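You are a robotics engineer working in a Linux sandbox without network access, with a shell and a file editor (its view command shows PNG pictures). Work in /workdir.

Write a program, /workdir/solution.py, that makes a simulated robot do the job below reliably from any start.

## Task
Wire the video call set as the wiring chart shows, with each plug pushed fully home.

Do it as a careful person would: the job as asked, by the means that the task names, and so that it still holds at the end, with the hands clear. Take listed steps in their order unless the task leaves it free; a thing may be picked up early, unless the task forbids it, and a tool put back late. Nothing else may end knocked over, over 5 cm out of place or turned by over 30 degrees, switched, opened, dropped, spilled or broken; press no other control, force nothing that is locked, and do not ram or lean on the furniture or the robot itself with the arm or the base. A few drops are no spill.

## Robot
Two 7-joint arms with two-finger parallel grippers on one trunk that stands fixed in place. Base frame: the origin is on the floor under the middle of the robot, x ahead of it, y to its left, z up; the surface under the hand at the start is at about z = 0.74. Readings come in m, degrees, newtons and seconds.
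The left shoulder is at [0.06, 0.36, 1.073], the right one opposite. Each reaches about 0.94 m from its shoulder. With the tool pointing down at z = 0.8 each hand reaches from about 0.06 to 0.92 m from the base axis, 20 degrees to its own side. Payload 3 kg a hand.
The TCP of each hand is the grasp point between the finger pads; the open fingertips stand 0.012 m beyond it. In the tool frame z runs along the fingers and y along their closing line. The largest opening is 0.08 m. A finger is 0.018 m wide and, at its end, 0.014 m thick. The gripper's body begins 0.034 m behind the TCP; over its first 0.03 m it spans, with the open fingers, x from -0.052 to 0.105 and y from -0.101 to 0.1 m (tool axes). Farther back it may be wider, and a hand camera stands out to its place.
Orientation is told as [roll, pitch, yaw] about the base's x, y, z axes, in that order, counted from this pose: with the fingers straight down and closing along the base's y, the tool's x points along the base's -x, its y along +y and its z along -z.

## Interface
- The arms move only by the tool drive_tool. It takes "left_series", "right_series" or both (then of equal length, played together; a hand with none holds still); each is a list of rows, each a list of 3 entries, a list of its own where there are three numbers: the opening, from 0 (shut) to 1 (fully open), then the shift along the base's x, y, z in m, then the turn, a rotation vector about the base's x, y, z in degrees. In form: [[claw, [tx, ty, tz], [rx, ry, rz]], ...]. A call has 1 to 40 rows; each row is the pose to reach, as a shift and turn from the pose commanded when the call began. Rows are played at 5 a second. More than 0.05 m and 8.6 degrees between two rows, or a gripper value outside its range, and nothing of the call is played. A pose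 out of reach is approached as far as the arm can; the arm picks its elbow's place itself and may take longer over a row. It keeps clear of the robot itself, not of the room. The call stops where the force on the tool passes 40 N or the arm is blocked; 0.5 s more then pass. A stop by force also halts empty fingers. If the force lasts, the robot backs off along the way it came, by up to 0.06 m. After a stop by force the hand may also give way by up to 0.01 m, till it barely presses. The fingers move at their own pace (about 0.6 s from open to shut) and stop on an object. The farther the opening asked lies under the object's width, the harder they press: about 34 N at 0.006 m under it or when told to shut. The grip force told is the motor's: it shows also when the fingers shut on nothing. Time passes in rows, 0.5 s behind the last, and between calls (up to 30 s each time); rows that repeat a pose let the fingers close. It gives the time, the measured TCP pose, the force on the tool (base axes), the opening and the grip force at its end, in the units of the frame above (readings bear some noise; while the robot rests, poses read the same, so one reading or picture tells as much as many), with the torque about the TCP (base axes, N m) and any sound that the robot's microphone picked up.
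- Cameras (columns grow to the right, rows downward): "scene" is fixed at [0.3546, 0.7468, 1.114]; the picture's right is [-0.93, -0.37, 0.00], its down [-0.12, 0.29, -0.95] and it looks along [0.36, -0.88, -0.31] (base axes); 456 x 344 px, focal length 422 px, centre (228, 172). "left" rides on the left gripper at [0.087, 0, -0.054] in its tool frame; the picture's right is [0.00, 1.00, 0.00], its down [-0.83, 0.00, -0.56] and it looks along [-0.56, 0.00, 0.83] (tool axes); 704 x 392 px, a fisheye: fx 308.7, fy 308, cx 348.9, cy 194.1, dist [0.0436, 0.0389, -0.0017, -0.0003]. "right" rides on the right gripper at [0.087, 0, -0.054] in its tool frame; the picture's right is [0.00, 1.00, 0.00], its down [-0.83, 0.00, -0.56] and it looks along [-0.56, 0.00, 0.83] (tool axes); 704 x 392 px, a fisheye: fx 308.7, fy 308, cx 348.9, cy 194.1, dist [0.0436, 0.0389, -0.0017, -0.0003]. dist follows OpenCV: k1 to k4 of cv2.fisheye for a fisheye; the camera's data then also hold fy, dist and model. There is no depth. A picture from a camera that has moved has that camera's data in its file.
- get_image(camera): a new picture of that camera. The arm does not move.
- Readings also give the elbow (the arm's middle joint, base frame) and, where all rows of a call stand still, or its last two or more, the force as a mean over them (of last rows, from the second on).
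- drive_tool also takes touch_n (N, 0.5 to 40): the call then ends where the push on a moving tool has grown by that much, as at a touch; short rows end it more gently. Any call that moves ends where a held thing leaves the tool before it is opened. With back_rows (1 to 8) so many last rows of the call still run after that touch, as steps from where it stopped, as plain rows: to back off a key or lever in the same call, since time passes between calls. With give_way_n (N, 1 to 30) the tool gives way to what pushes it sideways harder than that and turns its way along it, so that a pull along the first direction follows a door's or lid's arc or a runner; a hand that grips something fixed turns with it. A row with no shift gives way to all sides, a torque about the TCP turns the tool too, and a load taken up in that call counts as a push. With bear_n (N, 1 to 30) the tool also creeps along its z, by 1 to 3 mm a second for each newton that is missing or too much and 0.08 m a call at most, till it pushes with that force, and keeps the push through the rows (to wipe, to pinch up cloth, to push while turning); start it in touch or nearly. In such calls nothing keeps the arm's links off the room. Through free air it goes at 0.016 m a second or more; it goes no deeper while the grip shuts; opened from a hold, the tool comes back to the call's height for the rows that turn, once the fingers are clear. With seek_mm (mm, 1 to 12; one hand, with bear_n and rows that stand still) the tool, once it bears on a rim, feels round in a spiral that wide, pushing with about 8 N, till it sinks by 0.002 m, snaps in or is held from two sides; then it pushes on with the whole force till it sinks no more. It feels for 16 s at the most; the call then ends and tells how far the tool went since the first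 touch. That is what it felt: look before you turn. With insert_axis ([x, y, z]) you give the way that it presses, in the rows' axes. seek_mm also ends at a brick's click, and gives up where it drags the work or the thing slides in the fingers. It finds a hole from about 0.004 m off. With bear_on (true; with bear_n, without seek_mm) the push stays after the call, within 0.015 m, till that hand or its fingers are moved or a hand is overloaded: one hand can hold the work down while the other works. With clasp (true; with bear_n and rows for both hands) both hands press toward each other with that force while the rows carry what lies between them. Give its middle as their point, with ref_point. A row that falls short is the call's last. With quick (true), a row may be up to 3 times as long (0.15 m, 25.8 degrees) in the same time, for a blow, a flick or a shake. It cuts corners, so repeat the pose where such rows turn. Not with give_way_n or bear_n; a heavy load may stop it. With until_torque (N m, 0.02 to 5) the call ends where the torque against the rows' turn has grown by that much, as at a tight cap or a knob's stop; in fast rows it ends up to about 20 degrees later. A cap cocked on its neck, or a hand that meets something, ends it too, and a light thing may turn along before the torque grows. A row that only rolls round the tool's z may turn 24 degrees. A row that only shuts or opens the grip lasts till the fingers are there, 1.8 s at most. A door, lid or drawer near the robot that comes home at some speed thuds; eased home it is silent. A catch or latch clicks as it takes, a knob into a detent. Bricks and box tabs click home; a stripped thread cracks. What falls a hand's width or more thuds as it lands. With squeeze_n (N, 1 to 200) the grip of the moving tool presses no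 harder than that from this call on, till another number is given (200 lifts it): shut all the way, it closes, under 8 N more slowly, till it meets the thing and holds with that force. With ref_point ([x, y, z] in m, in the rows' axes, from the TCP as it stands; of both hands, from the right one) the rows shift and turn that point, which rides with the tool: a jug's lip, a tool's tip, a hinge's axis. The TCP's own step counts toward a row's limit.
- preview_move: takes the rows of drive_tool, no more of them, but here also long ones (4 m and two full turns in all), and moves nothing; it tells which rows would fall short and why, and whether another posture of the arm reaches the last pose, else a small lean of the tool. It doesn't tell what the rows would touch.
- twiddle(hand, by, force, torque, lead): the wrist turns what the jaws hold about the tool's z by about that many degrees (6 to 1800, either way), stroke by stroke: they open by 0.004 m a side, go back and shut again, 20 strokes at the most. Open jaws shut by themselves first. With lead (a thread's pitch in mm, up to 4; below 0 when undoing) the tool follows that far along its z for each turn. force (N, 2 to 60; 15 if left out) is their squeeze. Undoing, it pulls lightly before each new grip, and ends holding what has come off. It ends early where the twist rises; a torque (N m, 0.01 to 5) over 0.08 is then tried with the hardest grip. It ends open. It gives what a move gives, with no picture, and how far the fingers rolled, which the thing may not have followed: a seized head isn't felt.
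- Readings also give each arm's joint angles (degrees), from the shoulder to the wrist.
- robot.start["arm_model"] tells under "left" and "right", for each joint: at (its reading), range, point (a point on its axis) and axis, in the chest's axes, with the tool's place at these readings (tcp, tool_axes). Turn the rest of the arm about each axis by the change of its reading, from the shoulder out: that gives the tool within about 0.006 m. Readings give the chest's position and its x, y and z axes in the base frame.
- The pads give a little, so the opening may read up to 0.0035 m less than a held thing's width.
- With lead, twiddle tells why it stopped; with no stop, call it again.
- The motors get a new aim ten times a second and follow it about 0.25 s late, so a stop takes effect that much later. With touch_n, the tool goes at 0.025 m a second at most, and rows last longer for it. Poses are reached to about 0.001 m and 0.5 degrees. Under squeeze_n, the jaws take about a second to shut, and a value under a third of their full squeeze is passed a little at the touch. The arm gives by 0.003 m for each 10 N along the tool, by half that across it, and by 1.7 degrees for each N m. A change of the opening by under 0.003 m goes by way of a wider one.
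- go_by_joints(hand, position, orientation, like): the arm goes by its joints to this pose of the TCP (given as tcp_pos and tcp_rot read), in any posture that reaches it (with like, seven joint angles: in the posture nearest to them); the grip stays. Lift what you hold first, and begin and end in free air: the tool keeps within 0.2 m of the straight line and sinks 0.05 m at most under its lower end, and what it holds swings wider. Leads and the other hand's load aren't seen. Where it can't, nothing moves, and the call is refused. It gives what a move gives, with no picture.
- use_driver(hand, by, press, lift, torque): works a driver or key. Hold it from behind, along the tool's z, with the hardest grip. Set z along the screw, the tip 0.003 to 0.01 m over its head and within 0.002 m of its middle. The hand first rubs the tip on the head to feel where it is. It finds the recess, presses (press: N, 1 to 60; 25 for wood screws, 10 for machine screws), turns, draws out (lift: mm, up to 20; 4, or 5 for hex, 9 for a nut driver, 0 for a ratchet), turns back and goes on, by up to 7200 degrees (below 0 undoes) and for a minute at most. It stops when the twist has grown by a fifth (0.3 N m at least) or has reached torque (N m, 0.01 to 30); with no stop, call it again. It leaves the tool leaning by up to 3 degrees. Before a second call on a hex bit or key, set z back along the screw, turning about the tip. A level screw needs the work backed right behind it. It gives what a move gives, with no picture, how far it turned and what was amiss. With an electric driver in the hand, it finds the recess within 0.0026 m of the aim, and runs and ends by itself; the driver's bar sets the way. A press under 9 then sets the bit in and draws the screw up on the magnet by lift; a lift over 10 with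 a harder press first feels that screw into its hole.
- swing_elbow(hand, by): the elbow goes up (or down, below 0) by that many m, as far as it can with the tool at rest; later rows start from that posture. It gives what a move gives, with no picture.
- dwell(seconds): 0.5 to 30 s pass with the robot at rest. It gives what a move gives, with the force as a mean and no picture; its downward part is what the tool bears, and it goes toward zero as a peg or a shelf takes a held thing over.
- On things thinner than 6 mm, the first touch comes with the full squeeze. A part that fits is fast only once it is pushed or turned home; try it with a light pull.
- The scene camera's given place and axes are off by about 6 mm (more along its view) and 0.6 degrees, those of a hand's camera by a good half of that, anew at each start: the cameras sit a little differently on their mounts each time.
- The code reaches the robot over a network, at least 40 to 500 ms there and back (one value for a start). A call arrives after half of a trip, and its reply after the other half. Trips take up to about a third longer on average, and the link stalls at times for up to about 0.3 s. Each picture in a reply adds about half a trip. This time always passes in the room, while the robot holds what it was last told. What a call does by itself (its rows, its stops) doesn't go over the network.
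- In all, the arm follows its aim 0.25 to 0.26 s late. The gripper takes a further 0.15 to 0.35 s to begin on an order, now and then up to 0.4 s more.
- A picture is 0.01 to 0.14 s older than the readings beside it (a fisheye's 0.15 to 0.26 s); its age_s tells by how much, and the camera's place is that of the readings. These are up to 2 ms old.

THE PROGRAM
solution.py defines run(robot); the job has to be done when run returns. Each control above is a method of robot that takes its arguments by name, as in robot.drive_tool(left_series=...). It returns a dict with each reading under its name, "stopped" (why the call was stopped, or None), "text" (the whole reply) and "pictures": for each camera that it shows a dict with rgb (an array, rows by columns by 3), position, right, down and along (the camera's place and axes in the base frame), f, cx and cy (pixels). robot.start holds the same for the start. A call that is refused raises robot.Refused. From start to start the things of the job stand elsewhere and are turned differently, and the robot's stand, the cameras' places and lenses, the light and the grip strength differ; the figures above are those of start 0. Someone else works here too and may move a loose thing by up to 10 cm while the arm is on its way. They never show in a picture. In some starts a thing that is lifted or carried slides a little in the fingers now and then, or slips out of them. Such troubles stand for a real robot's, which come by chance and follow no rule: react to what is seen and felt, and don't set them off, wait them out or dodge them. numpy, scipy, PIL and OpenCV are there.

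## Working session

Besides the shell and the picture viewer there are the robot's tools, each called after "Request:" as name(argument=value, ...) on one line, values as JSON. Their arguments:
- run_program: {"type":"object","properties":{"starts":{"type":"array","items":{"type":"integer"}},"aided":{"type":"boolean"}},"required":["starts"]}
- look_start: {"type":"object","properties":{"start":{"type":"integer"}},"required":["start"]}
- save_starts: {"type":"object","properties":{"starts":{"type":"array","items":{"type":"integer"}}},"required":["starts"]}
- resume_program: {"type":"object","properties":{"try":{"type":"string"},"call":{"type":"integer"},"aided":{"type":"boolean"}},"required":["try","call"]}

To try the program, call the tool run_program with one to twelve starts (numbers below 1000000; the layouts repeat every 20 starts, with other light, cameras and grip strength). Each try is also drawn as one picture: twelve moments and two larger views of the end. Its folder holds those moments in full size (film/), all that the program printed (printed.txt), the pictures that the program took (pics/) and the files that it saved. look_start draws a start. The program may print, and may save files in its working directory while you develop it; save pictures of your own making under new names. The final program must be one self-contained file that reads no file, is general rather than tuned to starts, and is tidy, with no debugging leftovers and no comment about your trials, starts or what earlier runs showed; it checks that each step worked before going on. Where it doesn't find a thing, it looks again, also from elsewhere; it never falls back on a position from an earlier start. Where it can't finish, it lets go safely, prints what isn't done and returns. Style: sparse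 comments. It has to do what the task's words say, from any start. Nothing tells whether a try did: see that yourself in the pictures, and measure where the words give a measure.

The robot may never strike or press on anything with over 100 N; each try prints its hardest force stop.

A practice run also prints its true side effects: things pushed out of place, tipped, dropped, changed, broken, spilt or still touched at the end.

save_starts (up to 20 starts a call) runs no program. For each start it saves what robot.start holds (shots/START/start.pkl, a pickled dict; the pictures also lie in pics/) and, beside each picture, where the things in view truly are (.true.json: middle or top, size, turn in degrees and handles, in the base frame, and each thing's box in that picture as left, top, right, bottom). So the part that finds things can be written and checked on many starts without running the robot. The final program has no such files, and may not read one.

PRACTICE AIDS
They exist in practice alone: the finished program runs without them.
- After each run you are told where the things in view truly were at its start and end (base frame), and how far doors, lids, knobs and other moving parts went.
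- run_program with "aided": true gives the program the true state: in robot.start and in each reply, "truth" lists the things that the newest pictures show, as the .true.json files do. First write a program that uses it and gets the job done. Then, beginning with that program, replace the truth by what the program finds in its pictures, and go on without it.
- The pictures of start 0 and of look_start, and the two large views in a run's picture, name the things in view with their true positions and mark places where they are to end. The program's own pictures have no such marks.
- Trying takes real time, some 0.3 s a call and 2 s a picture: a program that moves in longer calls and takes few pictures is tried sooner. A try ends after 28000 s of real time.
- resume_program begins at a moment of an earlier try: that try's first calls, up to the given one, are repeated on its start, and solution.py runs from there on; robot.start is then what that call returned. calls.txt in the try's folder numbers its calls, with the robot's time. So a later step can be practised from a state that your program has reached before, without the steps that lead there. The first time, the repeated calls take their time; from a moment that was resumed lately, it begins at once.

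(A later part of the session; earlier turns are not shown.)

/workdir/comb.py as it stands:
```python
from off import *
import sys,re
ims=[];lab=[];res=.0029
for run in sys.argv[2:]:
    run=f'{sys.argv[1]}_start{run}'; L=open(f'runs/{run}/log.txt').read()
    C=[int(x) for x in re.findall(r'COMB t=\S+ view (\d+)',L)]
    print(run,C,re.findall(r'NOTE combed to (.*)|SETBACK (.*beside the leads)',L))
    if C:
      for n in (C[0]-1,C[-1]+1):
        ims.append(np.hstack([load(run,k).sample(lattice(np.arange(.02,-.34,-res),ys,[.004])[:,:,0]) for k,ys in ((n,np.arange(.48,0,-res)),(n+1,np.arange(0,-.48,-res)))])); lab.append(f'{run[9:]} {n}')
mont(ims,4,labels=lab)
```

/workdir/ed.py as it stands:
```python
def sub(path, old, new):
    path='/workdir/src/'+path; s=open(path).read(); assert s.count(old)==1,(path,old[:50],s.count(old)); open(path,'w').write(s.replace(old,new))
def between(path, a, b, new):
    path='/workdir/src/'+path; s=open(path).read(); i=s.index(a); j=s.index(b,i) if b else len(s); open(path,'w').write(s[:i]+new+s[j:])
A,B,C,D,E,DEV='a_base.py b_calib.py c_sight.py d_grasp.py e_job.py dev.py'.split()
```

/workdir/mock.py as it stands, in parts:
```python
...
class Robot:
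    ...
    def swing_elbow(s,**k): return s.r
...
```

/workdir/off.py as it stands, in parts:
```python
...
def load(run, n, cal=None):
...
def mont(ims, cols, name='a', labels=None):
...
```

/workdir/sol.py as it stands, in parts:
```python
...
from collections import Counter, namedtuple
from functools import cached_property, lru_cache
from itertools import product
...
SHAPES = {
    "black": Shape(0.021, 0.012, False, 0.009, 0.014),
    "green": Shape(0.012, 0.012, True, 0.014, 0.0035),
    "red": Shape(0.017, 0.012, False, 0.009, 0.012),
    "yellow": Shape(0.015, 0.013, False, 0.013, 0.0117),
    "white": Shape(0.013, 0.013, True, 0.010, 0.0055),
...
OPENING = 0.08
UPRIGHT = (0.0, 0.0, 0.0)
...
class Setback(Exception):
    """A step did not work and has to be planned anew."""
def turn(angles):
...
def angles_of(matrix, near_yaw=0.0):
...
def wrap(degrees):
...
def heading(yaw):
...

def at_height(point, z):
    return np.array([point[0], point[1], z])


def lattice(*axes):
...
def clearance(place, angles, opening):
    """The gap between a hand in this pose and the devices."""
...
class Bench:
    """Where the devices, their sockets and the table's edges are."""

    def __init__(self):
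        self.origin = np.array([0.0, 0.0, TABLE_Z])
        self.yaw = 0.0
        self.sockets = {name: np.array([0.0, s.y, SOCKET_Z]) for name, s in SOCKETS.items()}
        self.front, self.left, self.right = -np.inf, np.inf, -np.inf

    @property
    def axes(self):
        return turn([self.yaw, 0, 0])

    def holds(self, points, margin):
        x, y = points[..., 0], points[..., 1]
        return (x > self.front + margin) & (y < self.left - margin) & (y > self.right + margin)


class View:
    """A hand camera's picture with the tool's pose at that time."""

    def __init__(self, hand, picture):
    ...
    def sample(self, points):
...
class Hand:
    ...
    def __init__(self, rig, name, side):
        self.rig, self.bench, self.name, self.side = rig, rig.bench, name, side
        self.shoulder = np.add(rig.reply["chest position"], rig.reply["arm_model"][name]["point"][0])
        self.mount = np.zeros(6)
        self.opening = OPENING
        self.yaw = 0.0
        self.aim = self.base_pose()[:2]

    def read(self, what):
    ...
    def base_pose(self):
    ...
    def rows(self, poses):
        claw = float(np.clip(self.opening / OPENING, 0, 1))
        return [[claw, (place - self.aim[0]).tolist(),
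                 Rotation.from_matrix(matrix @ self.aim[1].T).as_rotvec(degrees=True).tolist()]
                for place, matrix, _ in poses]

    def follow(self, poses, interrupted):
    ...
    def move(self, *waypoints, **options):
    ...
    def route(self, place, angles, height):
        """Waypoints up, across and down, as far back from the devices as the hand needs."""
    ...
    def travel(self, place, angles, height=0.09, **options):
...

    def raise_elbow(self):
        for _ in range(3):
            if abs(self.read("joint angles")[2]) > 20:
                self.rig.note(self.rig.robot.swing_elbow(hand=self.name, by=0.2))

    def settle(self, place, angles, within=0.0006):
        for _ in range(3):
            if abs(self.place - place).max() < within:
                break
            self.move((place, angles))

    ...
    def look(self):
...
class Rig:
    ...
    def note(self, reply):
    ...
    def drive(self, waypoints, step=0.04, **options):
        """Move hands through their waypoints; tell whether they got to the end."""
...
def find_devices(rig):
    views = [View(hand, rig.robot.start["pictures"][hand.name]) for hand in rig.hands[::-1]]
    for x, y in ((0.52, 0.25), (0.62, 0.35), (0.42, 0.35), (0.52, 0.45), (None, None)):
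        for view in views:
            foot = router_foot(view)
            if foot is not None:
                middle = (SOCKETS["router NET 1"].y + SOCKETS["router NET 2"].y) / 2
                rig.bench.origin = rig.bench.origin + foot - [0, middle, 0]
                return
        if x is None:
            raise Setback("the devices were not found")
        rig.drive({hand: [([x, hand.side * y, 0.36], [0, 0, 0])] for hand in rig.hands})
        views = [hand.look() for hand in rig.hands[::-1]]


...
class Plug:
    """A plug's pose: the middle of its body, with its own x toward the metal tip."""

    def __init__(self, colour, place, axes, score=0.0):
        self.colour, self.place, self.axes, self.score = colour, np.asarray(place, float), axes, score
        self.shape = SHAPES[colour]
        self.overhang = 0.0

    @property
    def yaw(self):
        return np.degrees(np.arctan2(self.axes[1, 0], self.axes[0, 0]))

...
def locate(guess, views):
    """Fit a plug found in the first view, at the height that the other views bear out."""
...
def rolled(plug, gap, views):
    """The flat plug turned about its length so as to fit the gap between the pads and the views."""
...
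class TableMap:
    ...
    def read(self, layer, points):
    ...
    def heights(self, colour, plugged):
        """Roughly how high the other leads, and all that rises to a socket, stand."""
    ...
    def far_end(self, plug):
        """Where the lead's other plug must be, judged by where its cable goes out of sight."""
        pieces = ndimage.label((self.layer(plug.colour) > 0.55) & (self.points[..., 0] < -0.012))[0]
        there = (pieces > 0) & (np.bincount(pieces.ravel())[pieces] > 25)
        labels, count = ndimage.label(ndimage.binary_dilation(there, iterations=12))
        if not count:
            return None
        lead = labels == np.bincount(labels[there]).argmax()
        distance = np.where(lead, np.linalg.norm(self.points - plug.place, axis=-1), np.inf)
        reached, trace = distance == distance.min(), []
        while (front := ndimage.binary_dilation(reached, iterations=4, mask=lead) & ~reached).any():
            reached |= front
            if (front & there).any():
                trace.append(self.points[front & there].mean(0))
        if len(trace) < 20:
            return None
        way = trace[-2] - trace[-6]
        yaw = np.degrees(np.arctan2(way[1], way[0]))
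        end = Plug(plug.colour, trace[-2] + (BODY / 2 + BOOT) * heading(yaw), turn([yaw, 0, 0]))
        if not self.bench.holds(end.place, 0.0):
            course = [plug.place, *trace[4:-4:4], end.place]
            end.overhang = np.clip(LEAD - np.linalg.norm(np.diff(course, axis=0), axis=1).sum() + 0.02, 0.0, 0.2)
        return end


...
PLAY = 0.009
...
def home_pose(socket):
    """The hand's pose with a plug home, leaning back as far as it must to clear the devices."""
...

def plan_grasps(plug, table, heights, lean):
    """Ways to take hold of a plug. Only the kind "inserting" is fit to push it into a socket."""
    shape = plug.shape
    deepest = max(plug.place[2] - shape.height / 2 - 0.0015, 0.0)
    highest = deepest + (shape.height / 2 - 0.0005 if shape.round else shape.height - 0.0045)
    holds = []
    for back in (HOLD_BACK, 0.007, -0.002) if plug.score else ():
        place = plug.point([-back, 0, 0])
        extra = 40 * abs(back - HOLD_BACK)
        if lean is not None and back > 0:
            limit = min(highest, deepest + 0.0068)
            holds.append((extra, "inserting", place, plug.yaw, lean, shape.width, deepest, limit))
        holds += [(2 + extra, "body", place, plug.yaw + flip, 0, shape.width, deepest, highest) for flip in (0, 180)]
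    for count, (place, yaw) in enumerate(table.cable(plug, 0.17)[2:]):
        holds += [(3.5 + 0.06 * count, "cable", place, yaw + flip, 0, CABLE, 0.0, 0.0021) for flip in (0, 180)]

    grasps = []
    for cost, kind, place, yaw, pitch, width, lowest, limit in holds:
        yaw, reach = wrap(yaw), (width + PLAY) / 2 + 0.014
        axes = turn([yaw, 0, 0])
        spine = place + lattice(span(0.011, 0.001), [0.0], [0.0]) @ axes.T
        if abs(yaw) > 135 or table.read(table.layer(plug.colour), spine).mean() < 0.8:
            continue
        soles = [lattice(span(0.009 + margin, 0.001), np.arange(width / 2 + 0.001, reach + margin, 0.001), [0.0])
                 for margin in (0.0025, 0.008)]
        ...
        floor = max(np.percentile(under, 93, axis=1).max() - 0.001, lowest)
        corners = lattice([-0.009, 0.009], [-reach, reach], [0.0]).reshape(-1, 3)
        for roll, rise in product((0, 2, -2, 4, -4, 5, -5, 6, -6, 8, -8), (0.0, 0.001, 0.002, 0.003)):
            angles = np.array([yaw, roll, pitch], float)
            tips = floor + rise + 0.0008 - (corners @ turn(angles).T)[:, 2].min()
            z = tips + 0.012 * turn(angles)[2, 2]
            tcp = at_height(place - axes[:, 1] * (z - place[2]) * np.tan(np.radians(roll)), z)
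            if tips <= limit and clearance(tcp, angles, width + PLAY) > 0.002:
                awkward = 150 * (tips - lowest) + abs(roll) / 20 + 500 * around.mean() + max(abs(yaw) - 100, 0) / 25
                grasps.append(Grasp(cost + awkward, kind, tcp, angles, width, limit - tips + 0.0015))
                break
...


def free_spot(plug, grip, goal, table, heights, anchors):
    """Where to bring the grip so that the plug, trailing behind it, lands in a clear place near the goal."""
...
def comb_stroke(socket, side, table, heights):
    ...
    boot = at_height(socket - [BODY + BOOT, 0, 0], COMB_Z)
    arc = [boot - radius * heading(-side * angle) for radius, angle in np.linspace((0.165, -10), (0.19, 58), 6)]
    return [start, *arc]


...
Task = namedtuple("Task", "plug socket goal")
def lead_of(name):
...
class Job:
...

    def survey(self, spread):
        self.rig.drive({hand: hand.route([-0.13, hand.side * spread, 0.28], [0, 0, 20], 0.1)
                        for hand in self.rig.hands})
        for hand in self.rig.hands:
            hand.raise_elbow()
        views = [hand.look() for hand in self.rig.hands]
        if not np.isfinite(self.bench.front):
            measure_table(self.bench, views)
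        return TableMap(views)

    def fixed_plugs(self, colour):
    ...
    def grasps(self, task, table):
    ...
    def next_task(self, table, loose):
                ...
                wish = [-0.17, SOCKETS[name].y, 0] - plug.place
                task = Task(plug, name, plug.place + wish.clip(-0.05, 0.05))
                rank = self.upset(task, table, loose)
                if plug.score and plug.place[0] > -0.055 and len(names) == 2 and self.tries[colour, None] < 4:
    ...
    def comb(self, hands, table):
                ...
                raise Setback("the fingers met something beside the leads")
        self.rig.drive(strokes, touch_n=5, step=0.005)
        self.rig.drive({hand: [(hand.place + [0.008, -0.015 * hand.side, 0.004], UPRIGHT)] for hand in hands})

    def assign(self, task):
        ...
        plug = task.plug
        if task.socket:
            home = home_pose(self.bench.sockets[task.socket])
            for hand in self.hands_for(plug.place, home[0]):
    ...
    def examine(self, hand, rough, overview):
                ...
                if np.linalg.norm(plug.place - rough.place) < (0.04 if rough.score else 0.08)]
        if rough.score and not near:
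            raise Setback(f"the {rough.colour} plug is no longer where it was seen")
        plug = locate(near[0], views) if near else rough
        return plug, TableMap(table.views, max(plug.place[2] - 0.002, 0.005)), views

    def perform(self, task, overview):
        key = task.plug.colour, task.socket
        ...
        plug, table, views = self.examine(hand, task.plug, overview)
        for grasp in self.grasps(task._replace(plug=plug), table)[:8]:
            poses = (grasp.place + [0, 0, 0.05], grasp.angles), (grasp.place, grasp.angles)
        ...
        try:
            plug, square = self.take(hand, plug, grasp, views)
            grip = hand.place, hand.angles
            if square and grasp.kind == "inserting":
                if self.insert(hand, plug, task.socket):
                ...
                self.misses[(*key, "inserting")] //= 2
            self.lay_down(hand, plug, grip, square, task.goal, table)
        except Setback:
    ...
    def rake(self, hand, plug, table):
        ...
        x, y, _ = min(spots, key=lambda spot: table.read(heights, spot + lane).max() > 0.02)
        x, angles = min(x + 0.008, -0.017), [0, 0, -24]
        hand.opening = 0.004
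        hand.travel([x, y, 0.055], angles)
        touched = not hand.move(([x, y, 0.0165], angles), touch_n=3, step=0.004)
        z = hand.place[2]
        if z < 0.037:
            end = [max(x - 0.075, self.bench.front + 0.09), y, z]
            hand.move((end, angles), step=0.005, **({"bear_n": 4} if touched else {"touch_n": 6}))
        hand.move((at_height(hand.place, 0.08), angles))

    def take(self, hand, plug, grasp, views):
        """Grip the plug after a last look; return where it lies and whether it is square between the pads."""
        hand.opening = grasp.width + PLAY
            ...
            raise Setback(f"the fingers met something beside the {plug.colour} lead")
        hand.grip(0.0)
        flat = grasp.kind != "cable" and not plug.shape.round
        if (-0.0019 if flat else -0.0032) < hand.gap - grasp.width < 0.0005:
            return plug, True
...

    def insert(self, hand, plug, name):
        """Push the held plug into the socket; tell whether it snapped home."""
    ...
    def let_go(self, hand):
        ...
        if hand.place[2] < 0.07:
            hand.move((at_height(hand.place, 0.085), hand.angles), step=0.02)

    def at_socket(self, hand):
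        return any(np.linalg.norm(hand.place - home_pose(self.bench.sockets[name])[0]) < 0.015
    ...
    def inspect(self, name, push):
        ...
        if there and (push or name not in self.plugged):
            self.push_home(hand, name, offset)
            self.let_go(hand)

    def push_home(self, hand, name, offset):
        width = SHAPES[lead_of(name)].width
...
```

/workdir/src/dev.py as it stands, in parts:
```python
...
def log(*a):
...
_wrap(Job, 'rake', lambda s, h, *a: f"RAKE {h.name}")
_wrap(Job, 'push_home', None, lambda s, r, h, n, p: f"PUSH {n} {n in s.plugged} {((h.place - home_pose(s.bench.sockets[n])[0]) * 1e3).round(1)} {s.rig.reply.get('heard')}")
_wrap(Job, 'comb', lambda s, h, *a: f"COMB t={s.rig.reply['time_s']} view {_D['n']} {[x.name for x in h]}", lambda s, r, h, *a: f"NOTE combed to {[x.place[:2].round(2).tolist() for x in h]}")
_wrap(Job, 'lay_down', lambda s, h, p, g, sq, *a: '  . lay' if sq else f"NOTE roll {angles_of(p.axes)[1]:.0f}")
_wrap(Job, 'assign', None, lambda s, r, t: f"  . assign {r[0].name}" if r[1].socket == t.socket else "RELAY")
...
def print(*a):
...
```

```bash
cd /workdir; awk '/view 94 hub/,/^END/' runs/012_start15/log.txt | sed -e 's/ err \[[^]]*\]//' | cut -c1-150 | tail -22; python3 - <<'E'
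from off import *
ims=[]
for run,ns in (('012_start15',(29,39,44,54,93,103)),('012_start12',(80,90,109))):
  for n in ns:
    res=.0026; ims.append(np.hstack([load(run,k).sample(lattice(np.arange(.02,-.34,-res),ys,[.004])[:,:,0]) for k,ys in ((n,np.arange(.3,0,-res)),(n+1,np.arange(0,-.5,-res)))]))
mont(ims,3)
E
```

```text
  . assign left
  . 708.9 r [-0.1978 -0.4495  0.2791] [ 0.3 -0.2 -0.1] F [0.5, -0.6, -0.1] gap 0.0199 J [ 19 -15 -16 143  -6  52   6]    
  . 711.4 l [-0.1376  0.0502  0.1212] [0.1 0.  0.2] F [0.1, -1.0, -0.2] gap 0.08 J [ 148  -31 -127  127  -39   40   49]    
  . view 95 left
  . 712.9 l [-0.1376 -0.0109  0.1203] [0.1 0.  0.2] F [-0.4, -0.7, -0.1] gap 0.08 J [ 152  -38 -123  121  -46   46   58]    
  . view 96 left
  fit [96, 95] red [-0.1681 -0.0086  0.0063] yaw 133 pitch 0.3 sc 0.87 moved [-0.   0.9  0.3] [-1.8 -2.   0.3] TRUEERR [-1.   0.3  0.2] yaw -1 tilt 90
  . reaches False
  . reaches False
  . reaches True
GRASP left body cost 2.12 [-0.166  -0.0108  0.0128] [-47.   0.   0.]
  . 717.6 l [-0.1657 -0.0105  0.0614] [-46.8   0.1   0. ] F [0.1, 0.1, 0.5] gap 0.0258 J [ 151  -47 -124  124  -61   44   22]    
  . view 97 left
  fit [96, 95, 97] red [-0.1679 -0.0087  0.0062] yaw 133 pitch 0.0 sc 0.83 moved [-0.1 -0.1 -0.1] [ 0.1 -0.2 -0.3] TRUEERR [-1.1  0.2  0. ] yaw -1 til
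  . 719.9 l [-0.1656 -0.0104  0.0405] [-46.8   0.1   0. ] F [0.4, 1.5, 0.8] gap 0.0258 J [ 152  -50 -125  122  -64   44   23]    
  . 721.9 l [-0.1659 -0.0118  0.0126] [-46.8   0.1   0. ] F [0.3, -0.4, 0.8] gap 0.0258 J [ 152  -56 -126  121  -70   45   26] {'touch_n': 4}   
  . 723.6 l [-0.1659 -0.0118  0.0128] [-46.8   0.1   0. ] F [-0.4, 0.0, 0.1] gap 0.0166 J [ 152  -56 -126  121  -70   45   26]    
  gap red body -0.4 force 21.4
  . lay
  . 727.0 l [-0.1824 -0.052   0.045 ] [-90.9   0.1  -0.2] F [0.6, -0.5, 0.1] gap 0.0166 J [ 151  -58 -118  121  -72   52  -14]    
  . 729.0 l [-0.1816 -0.0533  0.0159] [-91.4   0.   -0.2] F [0.3, -0.9, -0.2] gap 0.0166 J [ 154  -60 -122  119  -74   50  -13] {'touch_n': 3}   
END 9
```

View /workdir/v/a.png

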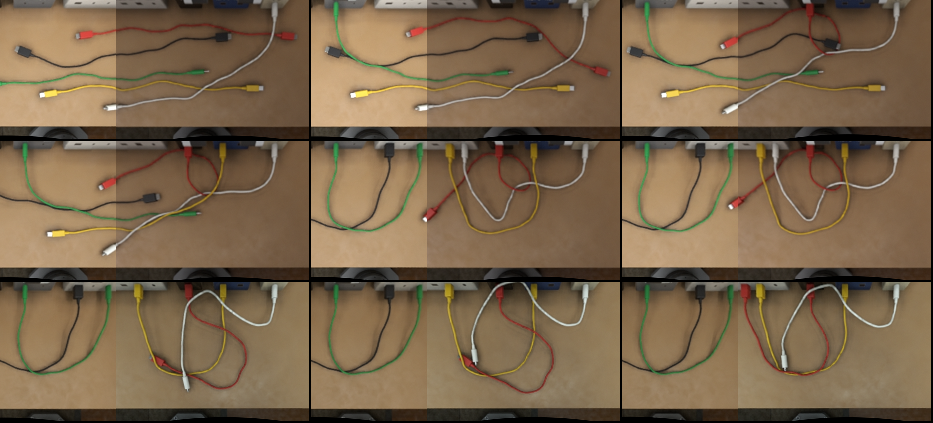

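```bash
cd /workdir && for s in 2 10 14 15 19; do grep -B1 -A1 "^EVENT.*limit" runs/012_start$s/log.txt | grep -v "^EVENT\|^--" | head -6 | sed -e 's/ err \[[^]]*\]//; s/NOTOK.*//' | cut -c1-150; echo; done; python3 - <<'E'
import re,glob,numpy as np
for f in sorted(glob.glob('/workdir/runs/012*/log.txt')):
    L=open(f).read(); o=f[-20:-8]
    for h in 'lr':
        J=np.array([[int(x) for x in m.split()] for m in re.findall(r'\. \S+ '+h+r' \[.* J \[(.*?)\]',L)])
        E=np.array([[float(x) for x in m.split()] for m in re.findall(r'elbow '+h+r'\w+ \[(.*?)\]',L)])
        o+=f" {h}: flip {(abs(J[:,0])>90).mean():.2f} atsurvey {(abs(E[:,0])>60).mean():.2f} wrist {(abs(E[:,4])>60).mean():.2f}"
    print(o,L.count('reaches False'),L.count('RELAY'))
E
```

```text
  . 104.5 r [-0.1654 -0.3728  0.0154] [-85.7   0.2 -12. ] F [-1.5, -0.1, -0.1] gap 0.0242 J [ 22  39 -20 120   1  23  91] {'touch_n': 4}   
  . 105.4 r [-0.1656 -0.3727  0.0148] [-85.7   0.2 -12. ] F [-0.1, 0.4, 0.3] gap 0.0202 J [ 22  39 -20 120   1  23  91]  
  . 171.4 l [-0.0624  0.4446  0.0432] [79.  -4.3  0. ] F [-1.5, 0.0, -0.2] gap 0.0207 J [ 0 45 -8 98 13 34 63]    
  . 173.4 l [-0.0618  0.443   0.0151] [78.5 -4.3  0. ] F [-0.5, 0.9, -0.6] gap 0.0207 J [-2 49 -6 96 12 32 63] {'touch_n': 4} 

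  . 714.0 r [-0.1147  0.0294  0.0854] [-9.1  0.   0. ] F [-0.1, 0.4, -0.3] gap 0.0118 J [33 40 -2 99  2 42 40]    
  . 716.7 l [-0.1438  0.317   0.2802] [ 0.   0.2 15.6] F [0.1, 0.2, -0.2] gap 0.0283 J [ -2  12  11 108   0  75   9]  
  . 716.7 r [-0.1192 -0.0048  0.1289] [-5.4  0.8  4. ] F [4.3, 19.3, -7.8] gap 0.0142 J [ 28  33   0 102   4  48  31]  
  . 720.9 l [-0.1992  0.451   0.2816] [-0.2 -0.2  0.1] F [0.4, -0.2, -0.5] gap 0.0283 J [-10  -6   4 134   1  53  -7]    
  . 722.2 r [-0.1224 -0.048   0.1232] [-1.6  0.3  1.5] F [3.5, 12.1, -4.1] gap 0.0721 J [ 26  30   0 109   2  42  26]  
SETBACK stopped in row 3 (right hand): the force on the tool passed its limit at 53 N (the readings are from after the stop); the commanded pose is no

  . 845.0 r [-0.0168 -0.1939  0.027 ] [  0.1   0.2 -24. ] F [0.4, 0.2, -0.7] gap 0.0042 J [ 24  53 -14  97  23   9  -4] {'touch_n': 3} 
  . 848.4 r [-0.0667 -0.1936  0.0268] [ -0.2   0.1 -24.8] F [-0.3, -0.6, 1.4] gap 0.0042 J [ 25  47 -11 109  24   1  -5] {'bear_n': 4} 

  . 108.3 l [-0.0173  0.0813  0.027 ] [  0.    0.1 -24.1] F [0.1, -0.2, 0.3] gap 0.0045 J [ 20  42  -9 115 -38   0  53] {'touch_n': 3} 
  . 111.5 l [-0.0681  0.081   0.0268] [  0.1  -0.4 -24.5] F [0.2, -0.1, 2.9] gap 0.0045 J [ 32  39 -20 125 -38  -8  58] {'bear_n': 4} 

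  . 784.9 r [-0.1611 -0.1127  0.0408] [-20.2   0.2   0.1] F [-0.1, 0.4, 1.0] gap 0.0218 J [ 33  40   1 107   0  33  54]    
  . 787.0 r [-0.1614 -0.1128  0.0124] [-20.6   0.   -0.2] F [-0.4, -0.4, -0.3] gap 0.0218 J [ 34  44   0 106  -1  31  55] {'touch_n': 4} 

/012_start10 l: flip 0.00 atsurvey 0.00 wrist 0.00 r: flip 0.00 atsurvey 0.00 wrist 0.00 16 8
/012_start12 l: flip 0.00 atsurvey 0.00 wrist 0.00 r: flip 0.00 atsurvey 0.00 wrist 0.00 0 0
/012_start13 l: flip 0.00 atsurvey 0.00 wrist 0.00 r: flip 0.00 atsurvey 0.00 wrist 0.00 0 0
/012_start14 l: flip 0.00 atsurvey 0.00 wrist 0.00 r: flip 0.02 atsurvey 0.00 wrist 0.00 0 0
/012_start15 l: flip 0.55 atsurvey 0.57 wrist 0.00 r: flip 0.00 atsurvey 0.00 wrist 0.00 22 0
/012_start16 l: flip 0.00 atsurvey 0.00 wrist 0.00 r: flip 0.00 atsurvey 0.00 wrist 0.00 0 0
/012_start17 l: flip 0.00 atsurvey 0.00 wrist 0.00 r: flip 0.00 atsurvey 0.00 wrist 0.00 0 0
/012_start18 l: flip 0.00 atsurvey 0.00 wrist 0.00 r: flip 0.00 atsurvey 0.00 wrist 0.00 0 0
/012_start19 l: flip 0.00 atsurvey 0.00 wrist 0.00 r: flip 0.00 atsurvey 0.00 wrist 0.00 1 0
s/012_start2 l: flip 0.00 atsurvey 0.00 wrist 0.00 r: flip 0.00 atsurvey 0.00 wrist 0.00 0 0
s/012_start4 l: flip 0.00 atsurvey 0.00 wrist 0.00 r: flip 0.00 atsurvey 0.00 wrist 0.00 0 0
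s/012_start5 l: flip 0.00 atsurvey 0.00 wrist 0.00 r: flip 0.00 atsurvey 0.00 wrist 0.00 0 0
```

```bash
cd /workdir && python3 - <<'E'
from ed import *
# comb
sub(D,"np.linspace((0.165, -10), (0.19, 58), 6)","np.linspace((0.11, -12), (0.14, 70), 6)")
sub(E,"touch_n=5, step=0.005)\n        self.rig.drive({hand: [(hand.place + [0.008, -0.015","touch_n=7, step=0.005)\n        self.rig.drive({hand: [(hand.place + [0.0, -0.015")
# yaw range
sub(D,'''            holds.append((extra, "inserting", place, plug.yaw, lean, shape.width, deepest, limit))
''','''            holds += [(extra, "inserting", place, yaw, lean, shape.width, deepest, limit)
                      for yaw in (plug.yaw, plug.yaw - 360) if -260 < yaw < 150]
''')
sub(D,'''(2 + extra, "body", place, plug.yaw + flip, 0, shape.width, deepest, highest) for flip in (0, 180)]''','''(2 + extra, "body", place, wrap(plug.yaw + flip), 0, shape.width, deepest, highest)
                  for flip in (0, 180)]''')
sub(D,'''"cable", place, yaw + flip,''','''"cable", place, wrap(yaw + flip),''')
sub(D,"        yaw, reach = wrap(yaw), (width + PLAY) / 2 + 0.014\n        axes = turn([yaw, 0, 0])","        axes, reach = turn([yaw, 0, 0]), (width + PLAY) / 2 + 0.014")
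sub(D,"if abs(yaw) > 135 or table","if (abs(yaw) > 135 and not pitch) or table")
sub(D,"max(abs(yaw) - 100, 0) / 25","max(abs(yaw) - 100, 0) / 120")
sub(A,'''        return [[claw, (place - self.aim[0]).tolist(),
                 Rotation.from_matrix(matrix @ self.aim[1].T).as_rotvec(degrees=True).tolist()]
                for place, matrix, _ in poses]
''','''        rows, last = [], np.zeros(3)
        for place, matrix, _ in poses:
            short = Rotation.from_matrix(matrix @ self.aim[1].T).as_rotvec(degrees=True)
            last = short if np.linalg.norm(short - last) < 180 else short * (1 - 360 / np.linalg.norm(short))
            rows.append([claw, (place - self.aim[0]).tolist(), last.tolist()])
        return rows
''')
# posture
sub(A,"        self.mount = np.zeros(6)\n","        self.mount = np.zeros(6)\n        self.easy_posture = self.read(\"joint angles\").tolist()\n")
between(A,"    def raise_elbow","    def settle",'''    def unwind(self):
        """Regain the usual posture if the shoulder or the wrist has flipped over."""
        if abs(self.read("joint angles")[[0, 4]]).max() > 100:
            self.travel([-0.3, self.side * 0.3, 0.32], UPRIGHT)
            self.rig.note(self.rig.robot.go_by_joints(hand=self.name, position=self.read("tcp_pos").tolist(),
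                                                      orientation=[0, 0, 0], like=self.easy_posture))
            self.aim = self.base_pose()[:2]

    def raise_elbow(self):
        for _ in range(3):
            if abs(self.read("joint angles")[2]) > 20:
                self.rig.note(self.rig.robot.swing_elbow(hand=self.name, by=0.2))

''')
between(E,"    def survey","        views = [hand.look()",'''    def survey(self, spread):
        poses = {hand: ([-0.13, hand.side * spread, 0.28], [0, 0, 20]) for hand in self.rig.hands}
        self.rig.drive({hand: hand.route(*pose, 0.1) for hand, pose in poses.items()})
        for hand, pose in poses.items():
            if hand.flipped:
                hand.unwind()
                hand.travel(*pose)
            hand.raise_elbow()
''')
between(A,"    def unwind","    def raise_elbow",'''    @property
    def flipped(self):
        return abs(self.read("joint angles")[[0, 4]]).max() > 100

    def unwind(self):
        self.travel([-0.3, self.side * 0.3, 0.32], UPRIGHT)
        with suppress(self.rig.robot.Refused):
            self.rig.note(self.rig.robot.go_by_joints(hand=self.name, position=self.read("tcp_pos").tolist(),
                                                      orientation=[0, 0, 0], like=self.easy_posture))
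        self.aim = self.base_pose()[:2]

''')
sub(A,"from functools","from contextlib import suppress\nfrom functools")
# goals, hands
sub(E,'''                task = Task(plug, name, plug.place + wish.clip(-0.05, 0.05))
''','''                task = Task(plug, name, plug.place + (wish.clip(-0.05, 0.05) if len(names) == 2 else wish))
''')
sub(E,"        if task.socket:\n            home","        if task.socket and plug.score:\n            home")
sub(E,'''        if rough.score and not near:
            raise Setback(f"the {rough.colour} plug is no longer where it was seen")
        plug = locate(near[0], views) if near else rough
''','''        if rough.score and not near:
            self.misses[rough.colour] += 1
            if self.misses[rough.colour] % 3:
                raise Setback(f"the {rough.colour} plug is no longer where it was seen")
        plug = locate(near[0], views) if near else Plug(rough.colour, rough.place, rough.axes, 0.0, rough.overhang)
''')
sub(C,'''score=0.0):
        self.colour, self.place, self.axes, self.score = colour, np.asarray(place, float), axes, score
        self.shape = SHAPES[colour]
        self.overhang = 0.0
''','''score=0.0, overhang=0.0):
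        self.colour, self.shape = colour, SHAPES[colour]
        self.place, self.axes = np.asarray(place, float), axes
        self.score, self.overhang = score, overhang
''')
sub(E,"grasps(task._replace(plug=plug), table)[:8]","grasps(task._replace(plug=plug), table)[:12]")
# rake
sub(E,'''            end = [max(x - 0.075, self.bench.front + 0.09), y, z]
            hand.move((end, angles), step''','''            end = [max(x - 0.075, self.bench.front + 0.09), y, z - 0.0012]
            hand.move((end, [0, 0, -10]), step''')
sub(E,"hand.move((at_height(hand.place, 0.08), angles))","hand.move((at_height(hand.place, 0.08), hand.angles))")
sub(E,'''        x, angles = min(x + 0.008, -0.017), [0, 0, -24]
''','''        x = min(x + 0.008, -0.017)
        angles = [0, 0, np.interp(x, [-0.09, -0.017], [-10, -24])]
''')
sub(E,"([x, y, 0.0165], angles)","([x, y, 0.0018 + finger_depth(angles, 0.004)], angles)")
sub(E,"y, z - 0.0012]","y, z - finger_depth(angles, 0.004) + 0.0134]")
sub(D,'''def plan_grasps''','''def finger_depth(angles, opening):
    """How far under the TCP the fingers' lowest corner is."""
    reach = opening / 2 + 0.014
    return -(lattice([-0.009, 0.009], [-reach, reach], [-0.012]) @ turn(angles)[2]).min()


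def is_square(gap, width, flat):
    return (-0.0019 if flat else -0.0032) < gap - width < 0.0005


def plan_grasps''')
sub(D,"        corners = lattice([-0.009, 0.009], [-reach, reach], [0.0]).reshape(-1, 3)\n","")
sub(D,'''            tips = floor + rise + 0.0008 - (corners @ turn(angles).T)[:, 2].min()
            z = tips + 0.012 * turn(angles)[2, 2]
''','''            z = floor + rise + 0.0008 + finger_depth(angles, width + PLAY)
            tips = z - 0.012 * turn(angles)[2, 2]
''')
# rolled plugs
sub(E,'''            plug, square = self.take(hand, plug, grasp, views)
            grip = hand.place, hand.angles
            if square and grasp.kind == "inserting":''','''            plug, askew = self.take(hand, plug, grasp, views)
            grip = hand.place, hand.angles
            if grasp.kind == "inserting" and not askew:''')
sub(E,"grip, square, task.goal","grip, askew, task.goal")
sub(E,"return where it lies and whether it is square between the pads","return where it lies and how far it is rolled between the pads")
between(E,"        if (-0.0019 if flat","    def insert",'''        if is_square(hand.gap, grasp.width, flat):
            return plug, 0.0
        tilted = rolled(plug, hand.gap, views) if flat else None
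        if not tilted or tilted.score < plug.score - 0.03:
            raise Setback(f"the fingers did not close on the {plug.colour} lead alone")
        return tilted, self.grip_rolled(hand, tilted)

    def grip_rolled(self, hand, plug):
        """Grip a plug that does not lie flat anew, with the hand rolled its way; return the roll that is left."""
        yaw, _, pitch = hand.angles
        roll = angles_of(plug.axes)[1] * (heading(yaw) @ heading(plug.yaw))
        if hand.gap < plug.shape.width - 0.0019:
            roll = np.copysign(90, heading(yaw)[1])
        angles, opening = np.array([yaw, np.clip(roll, -18, 18), pitch]), hand.gap + PLAY
        up = turn(angles * [1, 1, 0])[:, 2]
        middle = at_height(hand.place, plug.place[2])
        place = middle + up * (finger_depth(angles, opening) + 0.0008 - middle[2]) / up[2]
        if clearance(place, angles, opening) > 0.01:
            hand.grip(opening)
            hand.move((place, angles), touch_n=4)
            hand.grip(0.0)
        if hand.gap < plug.shape.height - 0.003:
            raise Setback(f"the {plug.colour} plug rolled out of the fingers")
        return 0.0 if abs(roll) < 50 and is_square(hand.gap, plug.shape.width, True) else roll - hand.angles[1]

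    def lay_down(self, hand, plug, grip, askew, goal, table):
        """Lay the held lead's plug where it is easy to grip, and as flat as the hand can roll it."""
        place, (yaw, _, pitch) = grip
        anchors = [end.place for end in self.fixed_plugs(plug.colour)]
        spot = free_spot(plug, place, goal, table, table.heights(plug.colour, self.plugged), anchors)
        if np.linalg.norm(place - plug.place) < 0.025:
            yaw += np.clip(-plug.yaw / 3, -40, 40)
        else:
            yaw += wrap(2 * (yaw_of(plug.place - spot) - yaw)) / 2 * 0.7
        for share in np.linspace(1, 0, 6):
            angles = [np.clip(yaw, -150, 90), share * np.clip(-askew, -34, 34), pitch]
            if turn(angles)[0, 2] < 0.3 and clearance(at_height(spot, 0.03), angles, OPENING) > 0.01:
                break
        lowest = max(0.017, 0.1 * abs(turn(angles)[2, 1]) - 0.018)
        hand.travel(at_height(spot, lowest + 0.028), angles, height=0.055, step=0.02)
        hand.move((at_height(spot, lowest), angles), touch_n=3, step=0.005)
        hand.grip(hand.gap + 0.012)

''')
sub(A,"def at_height",'''def yaw_of(way):
    return np.degrees(np.arctan2(way[1], way[0]))


def at_height''')
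sub(C,"np.degrees(np.arctan2(self.axes[1, 0], self.axes[0, 0]))","yaw_of(self.axes[:, 0])")
sub(C,'''        way = trace[-2] - trace[-6]
        yaw = np.degrees(np.arctan2(way[1], way[0]))
''','''        yaw = yaw_of(trace[-2] - trace[-6])
''')
sub(E,'''            hand.move((at_height(hand.place, 0.085), hand.angles), step=0.02)
''','''            hand.move((at_height(hand.place, 0.085), hand.angles), step=0.02)
            hand.grip(OPENING)
''')
# push home
sub(E,"self.push_home(hand, name, offset)","self.push_home(hand, name, offset, plug.yaw)")
between(E,"    def push_home","        hand.grip(0.0)\n        if hand.gap < width - 0.003",'''    def push_home(self, hand, name, offset, skew):
        width = SHAPES[lead_of(name)].width
        home, angles = home_pose(self.bench.sockets[name])
        place = home + [min(offset[0], 0.0) - 0.002, 0, 0]
        over, turned = place + [0, 1.2 * offset[1], 0], angles + [skew, 0, 0]
        while clearance(over, turned, width + PLAY) < 0.002 and turned[2] > -26:
            turned[2] -= 2
        hand.opening = width + PLAY - 0.001
        hand.travel(over + [-0.006, 0, 0.03], turned)
        hand.move((over, turned), touch_n=4, step=0.005)
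        if hand.place[2] > place[2] + 0.003:
            raise Setback(f"the fingers met something beside the plug at {name}")
        hand.settle(at_height(place, hand.place[2]), angles, 0.001)
''')
sub(DEV,"lambda s, r, h, n, p: f\"PUSH","lambda s, r, h, n, *p: f\"PUSH")
sub(DEV,"'  . lay' if sq else f\"NOTE roll {angles_of(p.axes)[1]:.0f}\"","'  . lay' if not sq else f\"NOTE roll {angles_of(p.axes)[1]:.0f} {sq:.0f}\"")
E
grep -h -B9 "SETBACK.*beside the plug" runs/012_start{10,4,5}/log.txt | sed -e 's/ J \[[^]]*\]//; s/ err \[[^]]*\]//; s/NOTOK.*//' | grep -v "view\|INSP\|PUSH\|gap 0.08" | cut -c1-150; grep -h "SETBACK.*plug at\|SETBACK no plug" runs/012*/log.txt | sort | uniq -c; grep -h "^PUSH" runs/012*/log.txt | sed 's/.*\[ *//' | awk '{print int($1), $4}' | sort -n | uniq -c | tr '\n' ';'
```

```text
  . 1778.4 r [-0.0207 -0.1085  0.0384] [  0.4  -0.4 -10.5] F [-1.1, -0.7, -0.4] gap 0.0197    
  . 1780.0 r [-0.0207 -0.1082  0.0839] [  0.4  -0.4 -10.5] F [0.0, -0.7, -0.9] gap 0.0197    
  . 1784.2 r [-0.0705 -0.1025  0.1097] [-90.    0.    0.1] F [0.1, 0.3, -0.1] gap 0.0798    
  fit [233] yellow [-0.0146 -0.0721  0.026 ] yaw 0 pitch 0.0 sc 0.57 moved [ 1.4 -0.1  0. ] [0.3 0.  0. ] TRUEERR [1.  0.3 0.7] yaw 0 tilt 91
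  . 1789.5 r [-0.0263 -0.0716  0.0644] [  0.2   0.  -12.1] F [-0.1, 0.4, -0.1] gap 0.0216    
  . 1791.8 r [-0.0232 -0.0716  0.042 ] [  0.2   0.  -12.1] F [-0.3, -0.1, 1.2] gap 0.0216 {'touch_n': 4} 
SETBACK the fingers met something beside the plug at hub NET
--
  . 867.9 r [-0.0203 -0.2773  0.0843] [  0.6  -0.5 -10.3] F [1.1, 0.6, 0.3] gap 0.0225    
  fit [92] red [-0.0179 -0.1992  0.0263] yaw 16 pitch 1.0 sc 0.93 moved [-2.1 -6.1  0.3] [16.2 -0.1  1. ] TRUEERR [0.2 0.4 0.5] yaw -2 tilt 90
  . 878.9 r [-0.1091 -0.207   0.097 ] [-29.8  -0.1 -11.7] F [-0.6, 0.5, -0.4] gap 0.0237    
  . 882.2 r [-0.0301 -0.1992  0.0658] [  0.1   0.  -18.2] F [-0.2, -0.5, -0.7] gap 0.0237    
  . 884.7 r [-0.0237 -0.1996  0.0412] [  0.1   0.  -18.2] F [-0.6, 0.3, -0.4] gap 0.0237 {'touch_n': 4} 
SETBACK the fingers met something beside the plug at camera USB
      1 SETBACK no plug was felt at camera USB
      2 SETBACK the fingers met something beside the plug at camera USB
      2 SETBACK the fingers met something beside the plug at hub NET
      1 -3 None;     35 -2 None;      2 -2 ];     50 -1 None;      8 -1 ];     12 0 None;      2 0 ];      2 1 None;      1 3 ];
```

```bash
cd /workdir && wc -l src/*.py && cat build.sh
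```

```text
  361 src/a_base.py
  157 src/b_calib.py
  261 src/c_sight.py
  100 src/d_grasp.py
   85 src/dev.py
  403 src/e_job.py
 1367 total
#!/bin/bash
# build.sh [dev|final] [runfile]
cd /workdir
if [ "$1" = final ]; then cat src/[a-z]_*.py > solution.py; else cat src/[a-z]_*.py src/dev.py $2 > solution.py; fi
cat src/[a-z]_*.py > sol.py
python3 -m py_compile solution.py && wc -l solution.py
```

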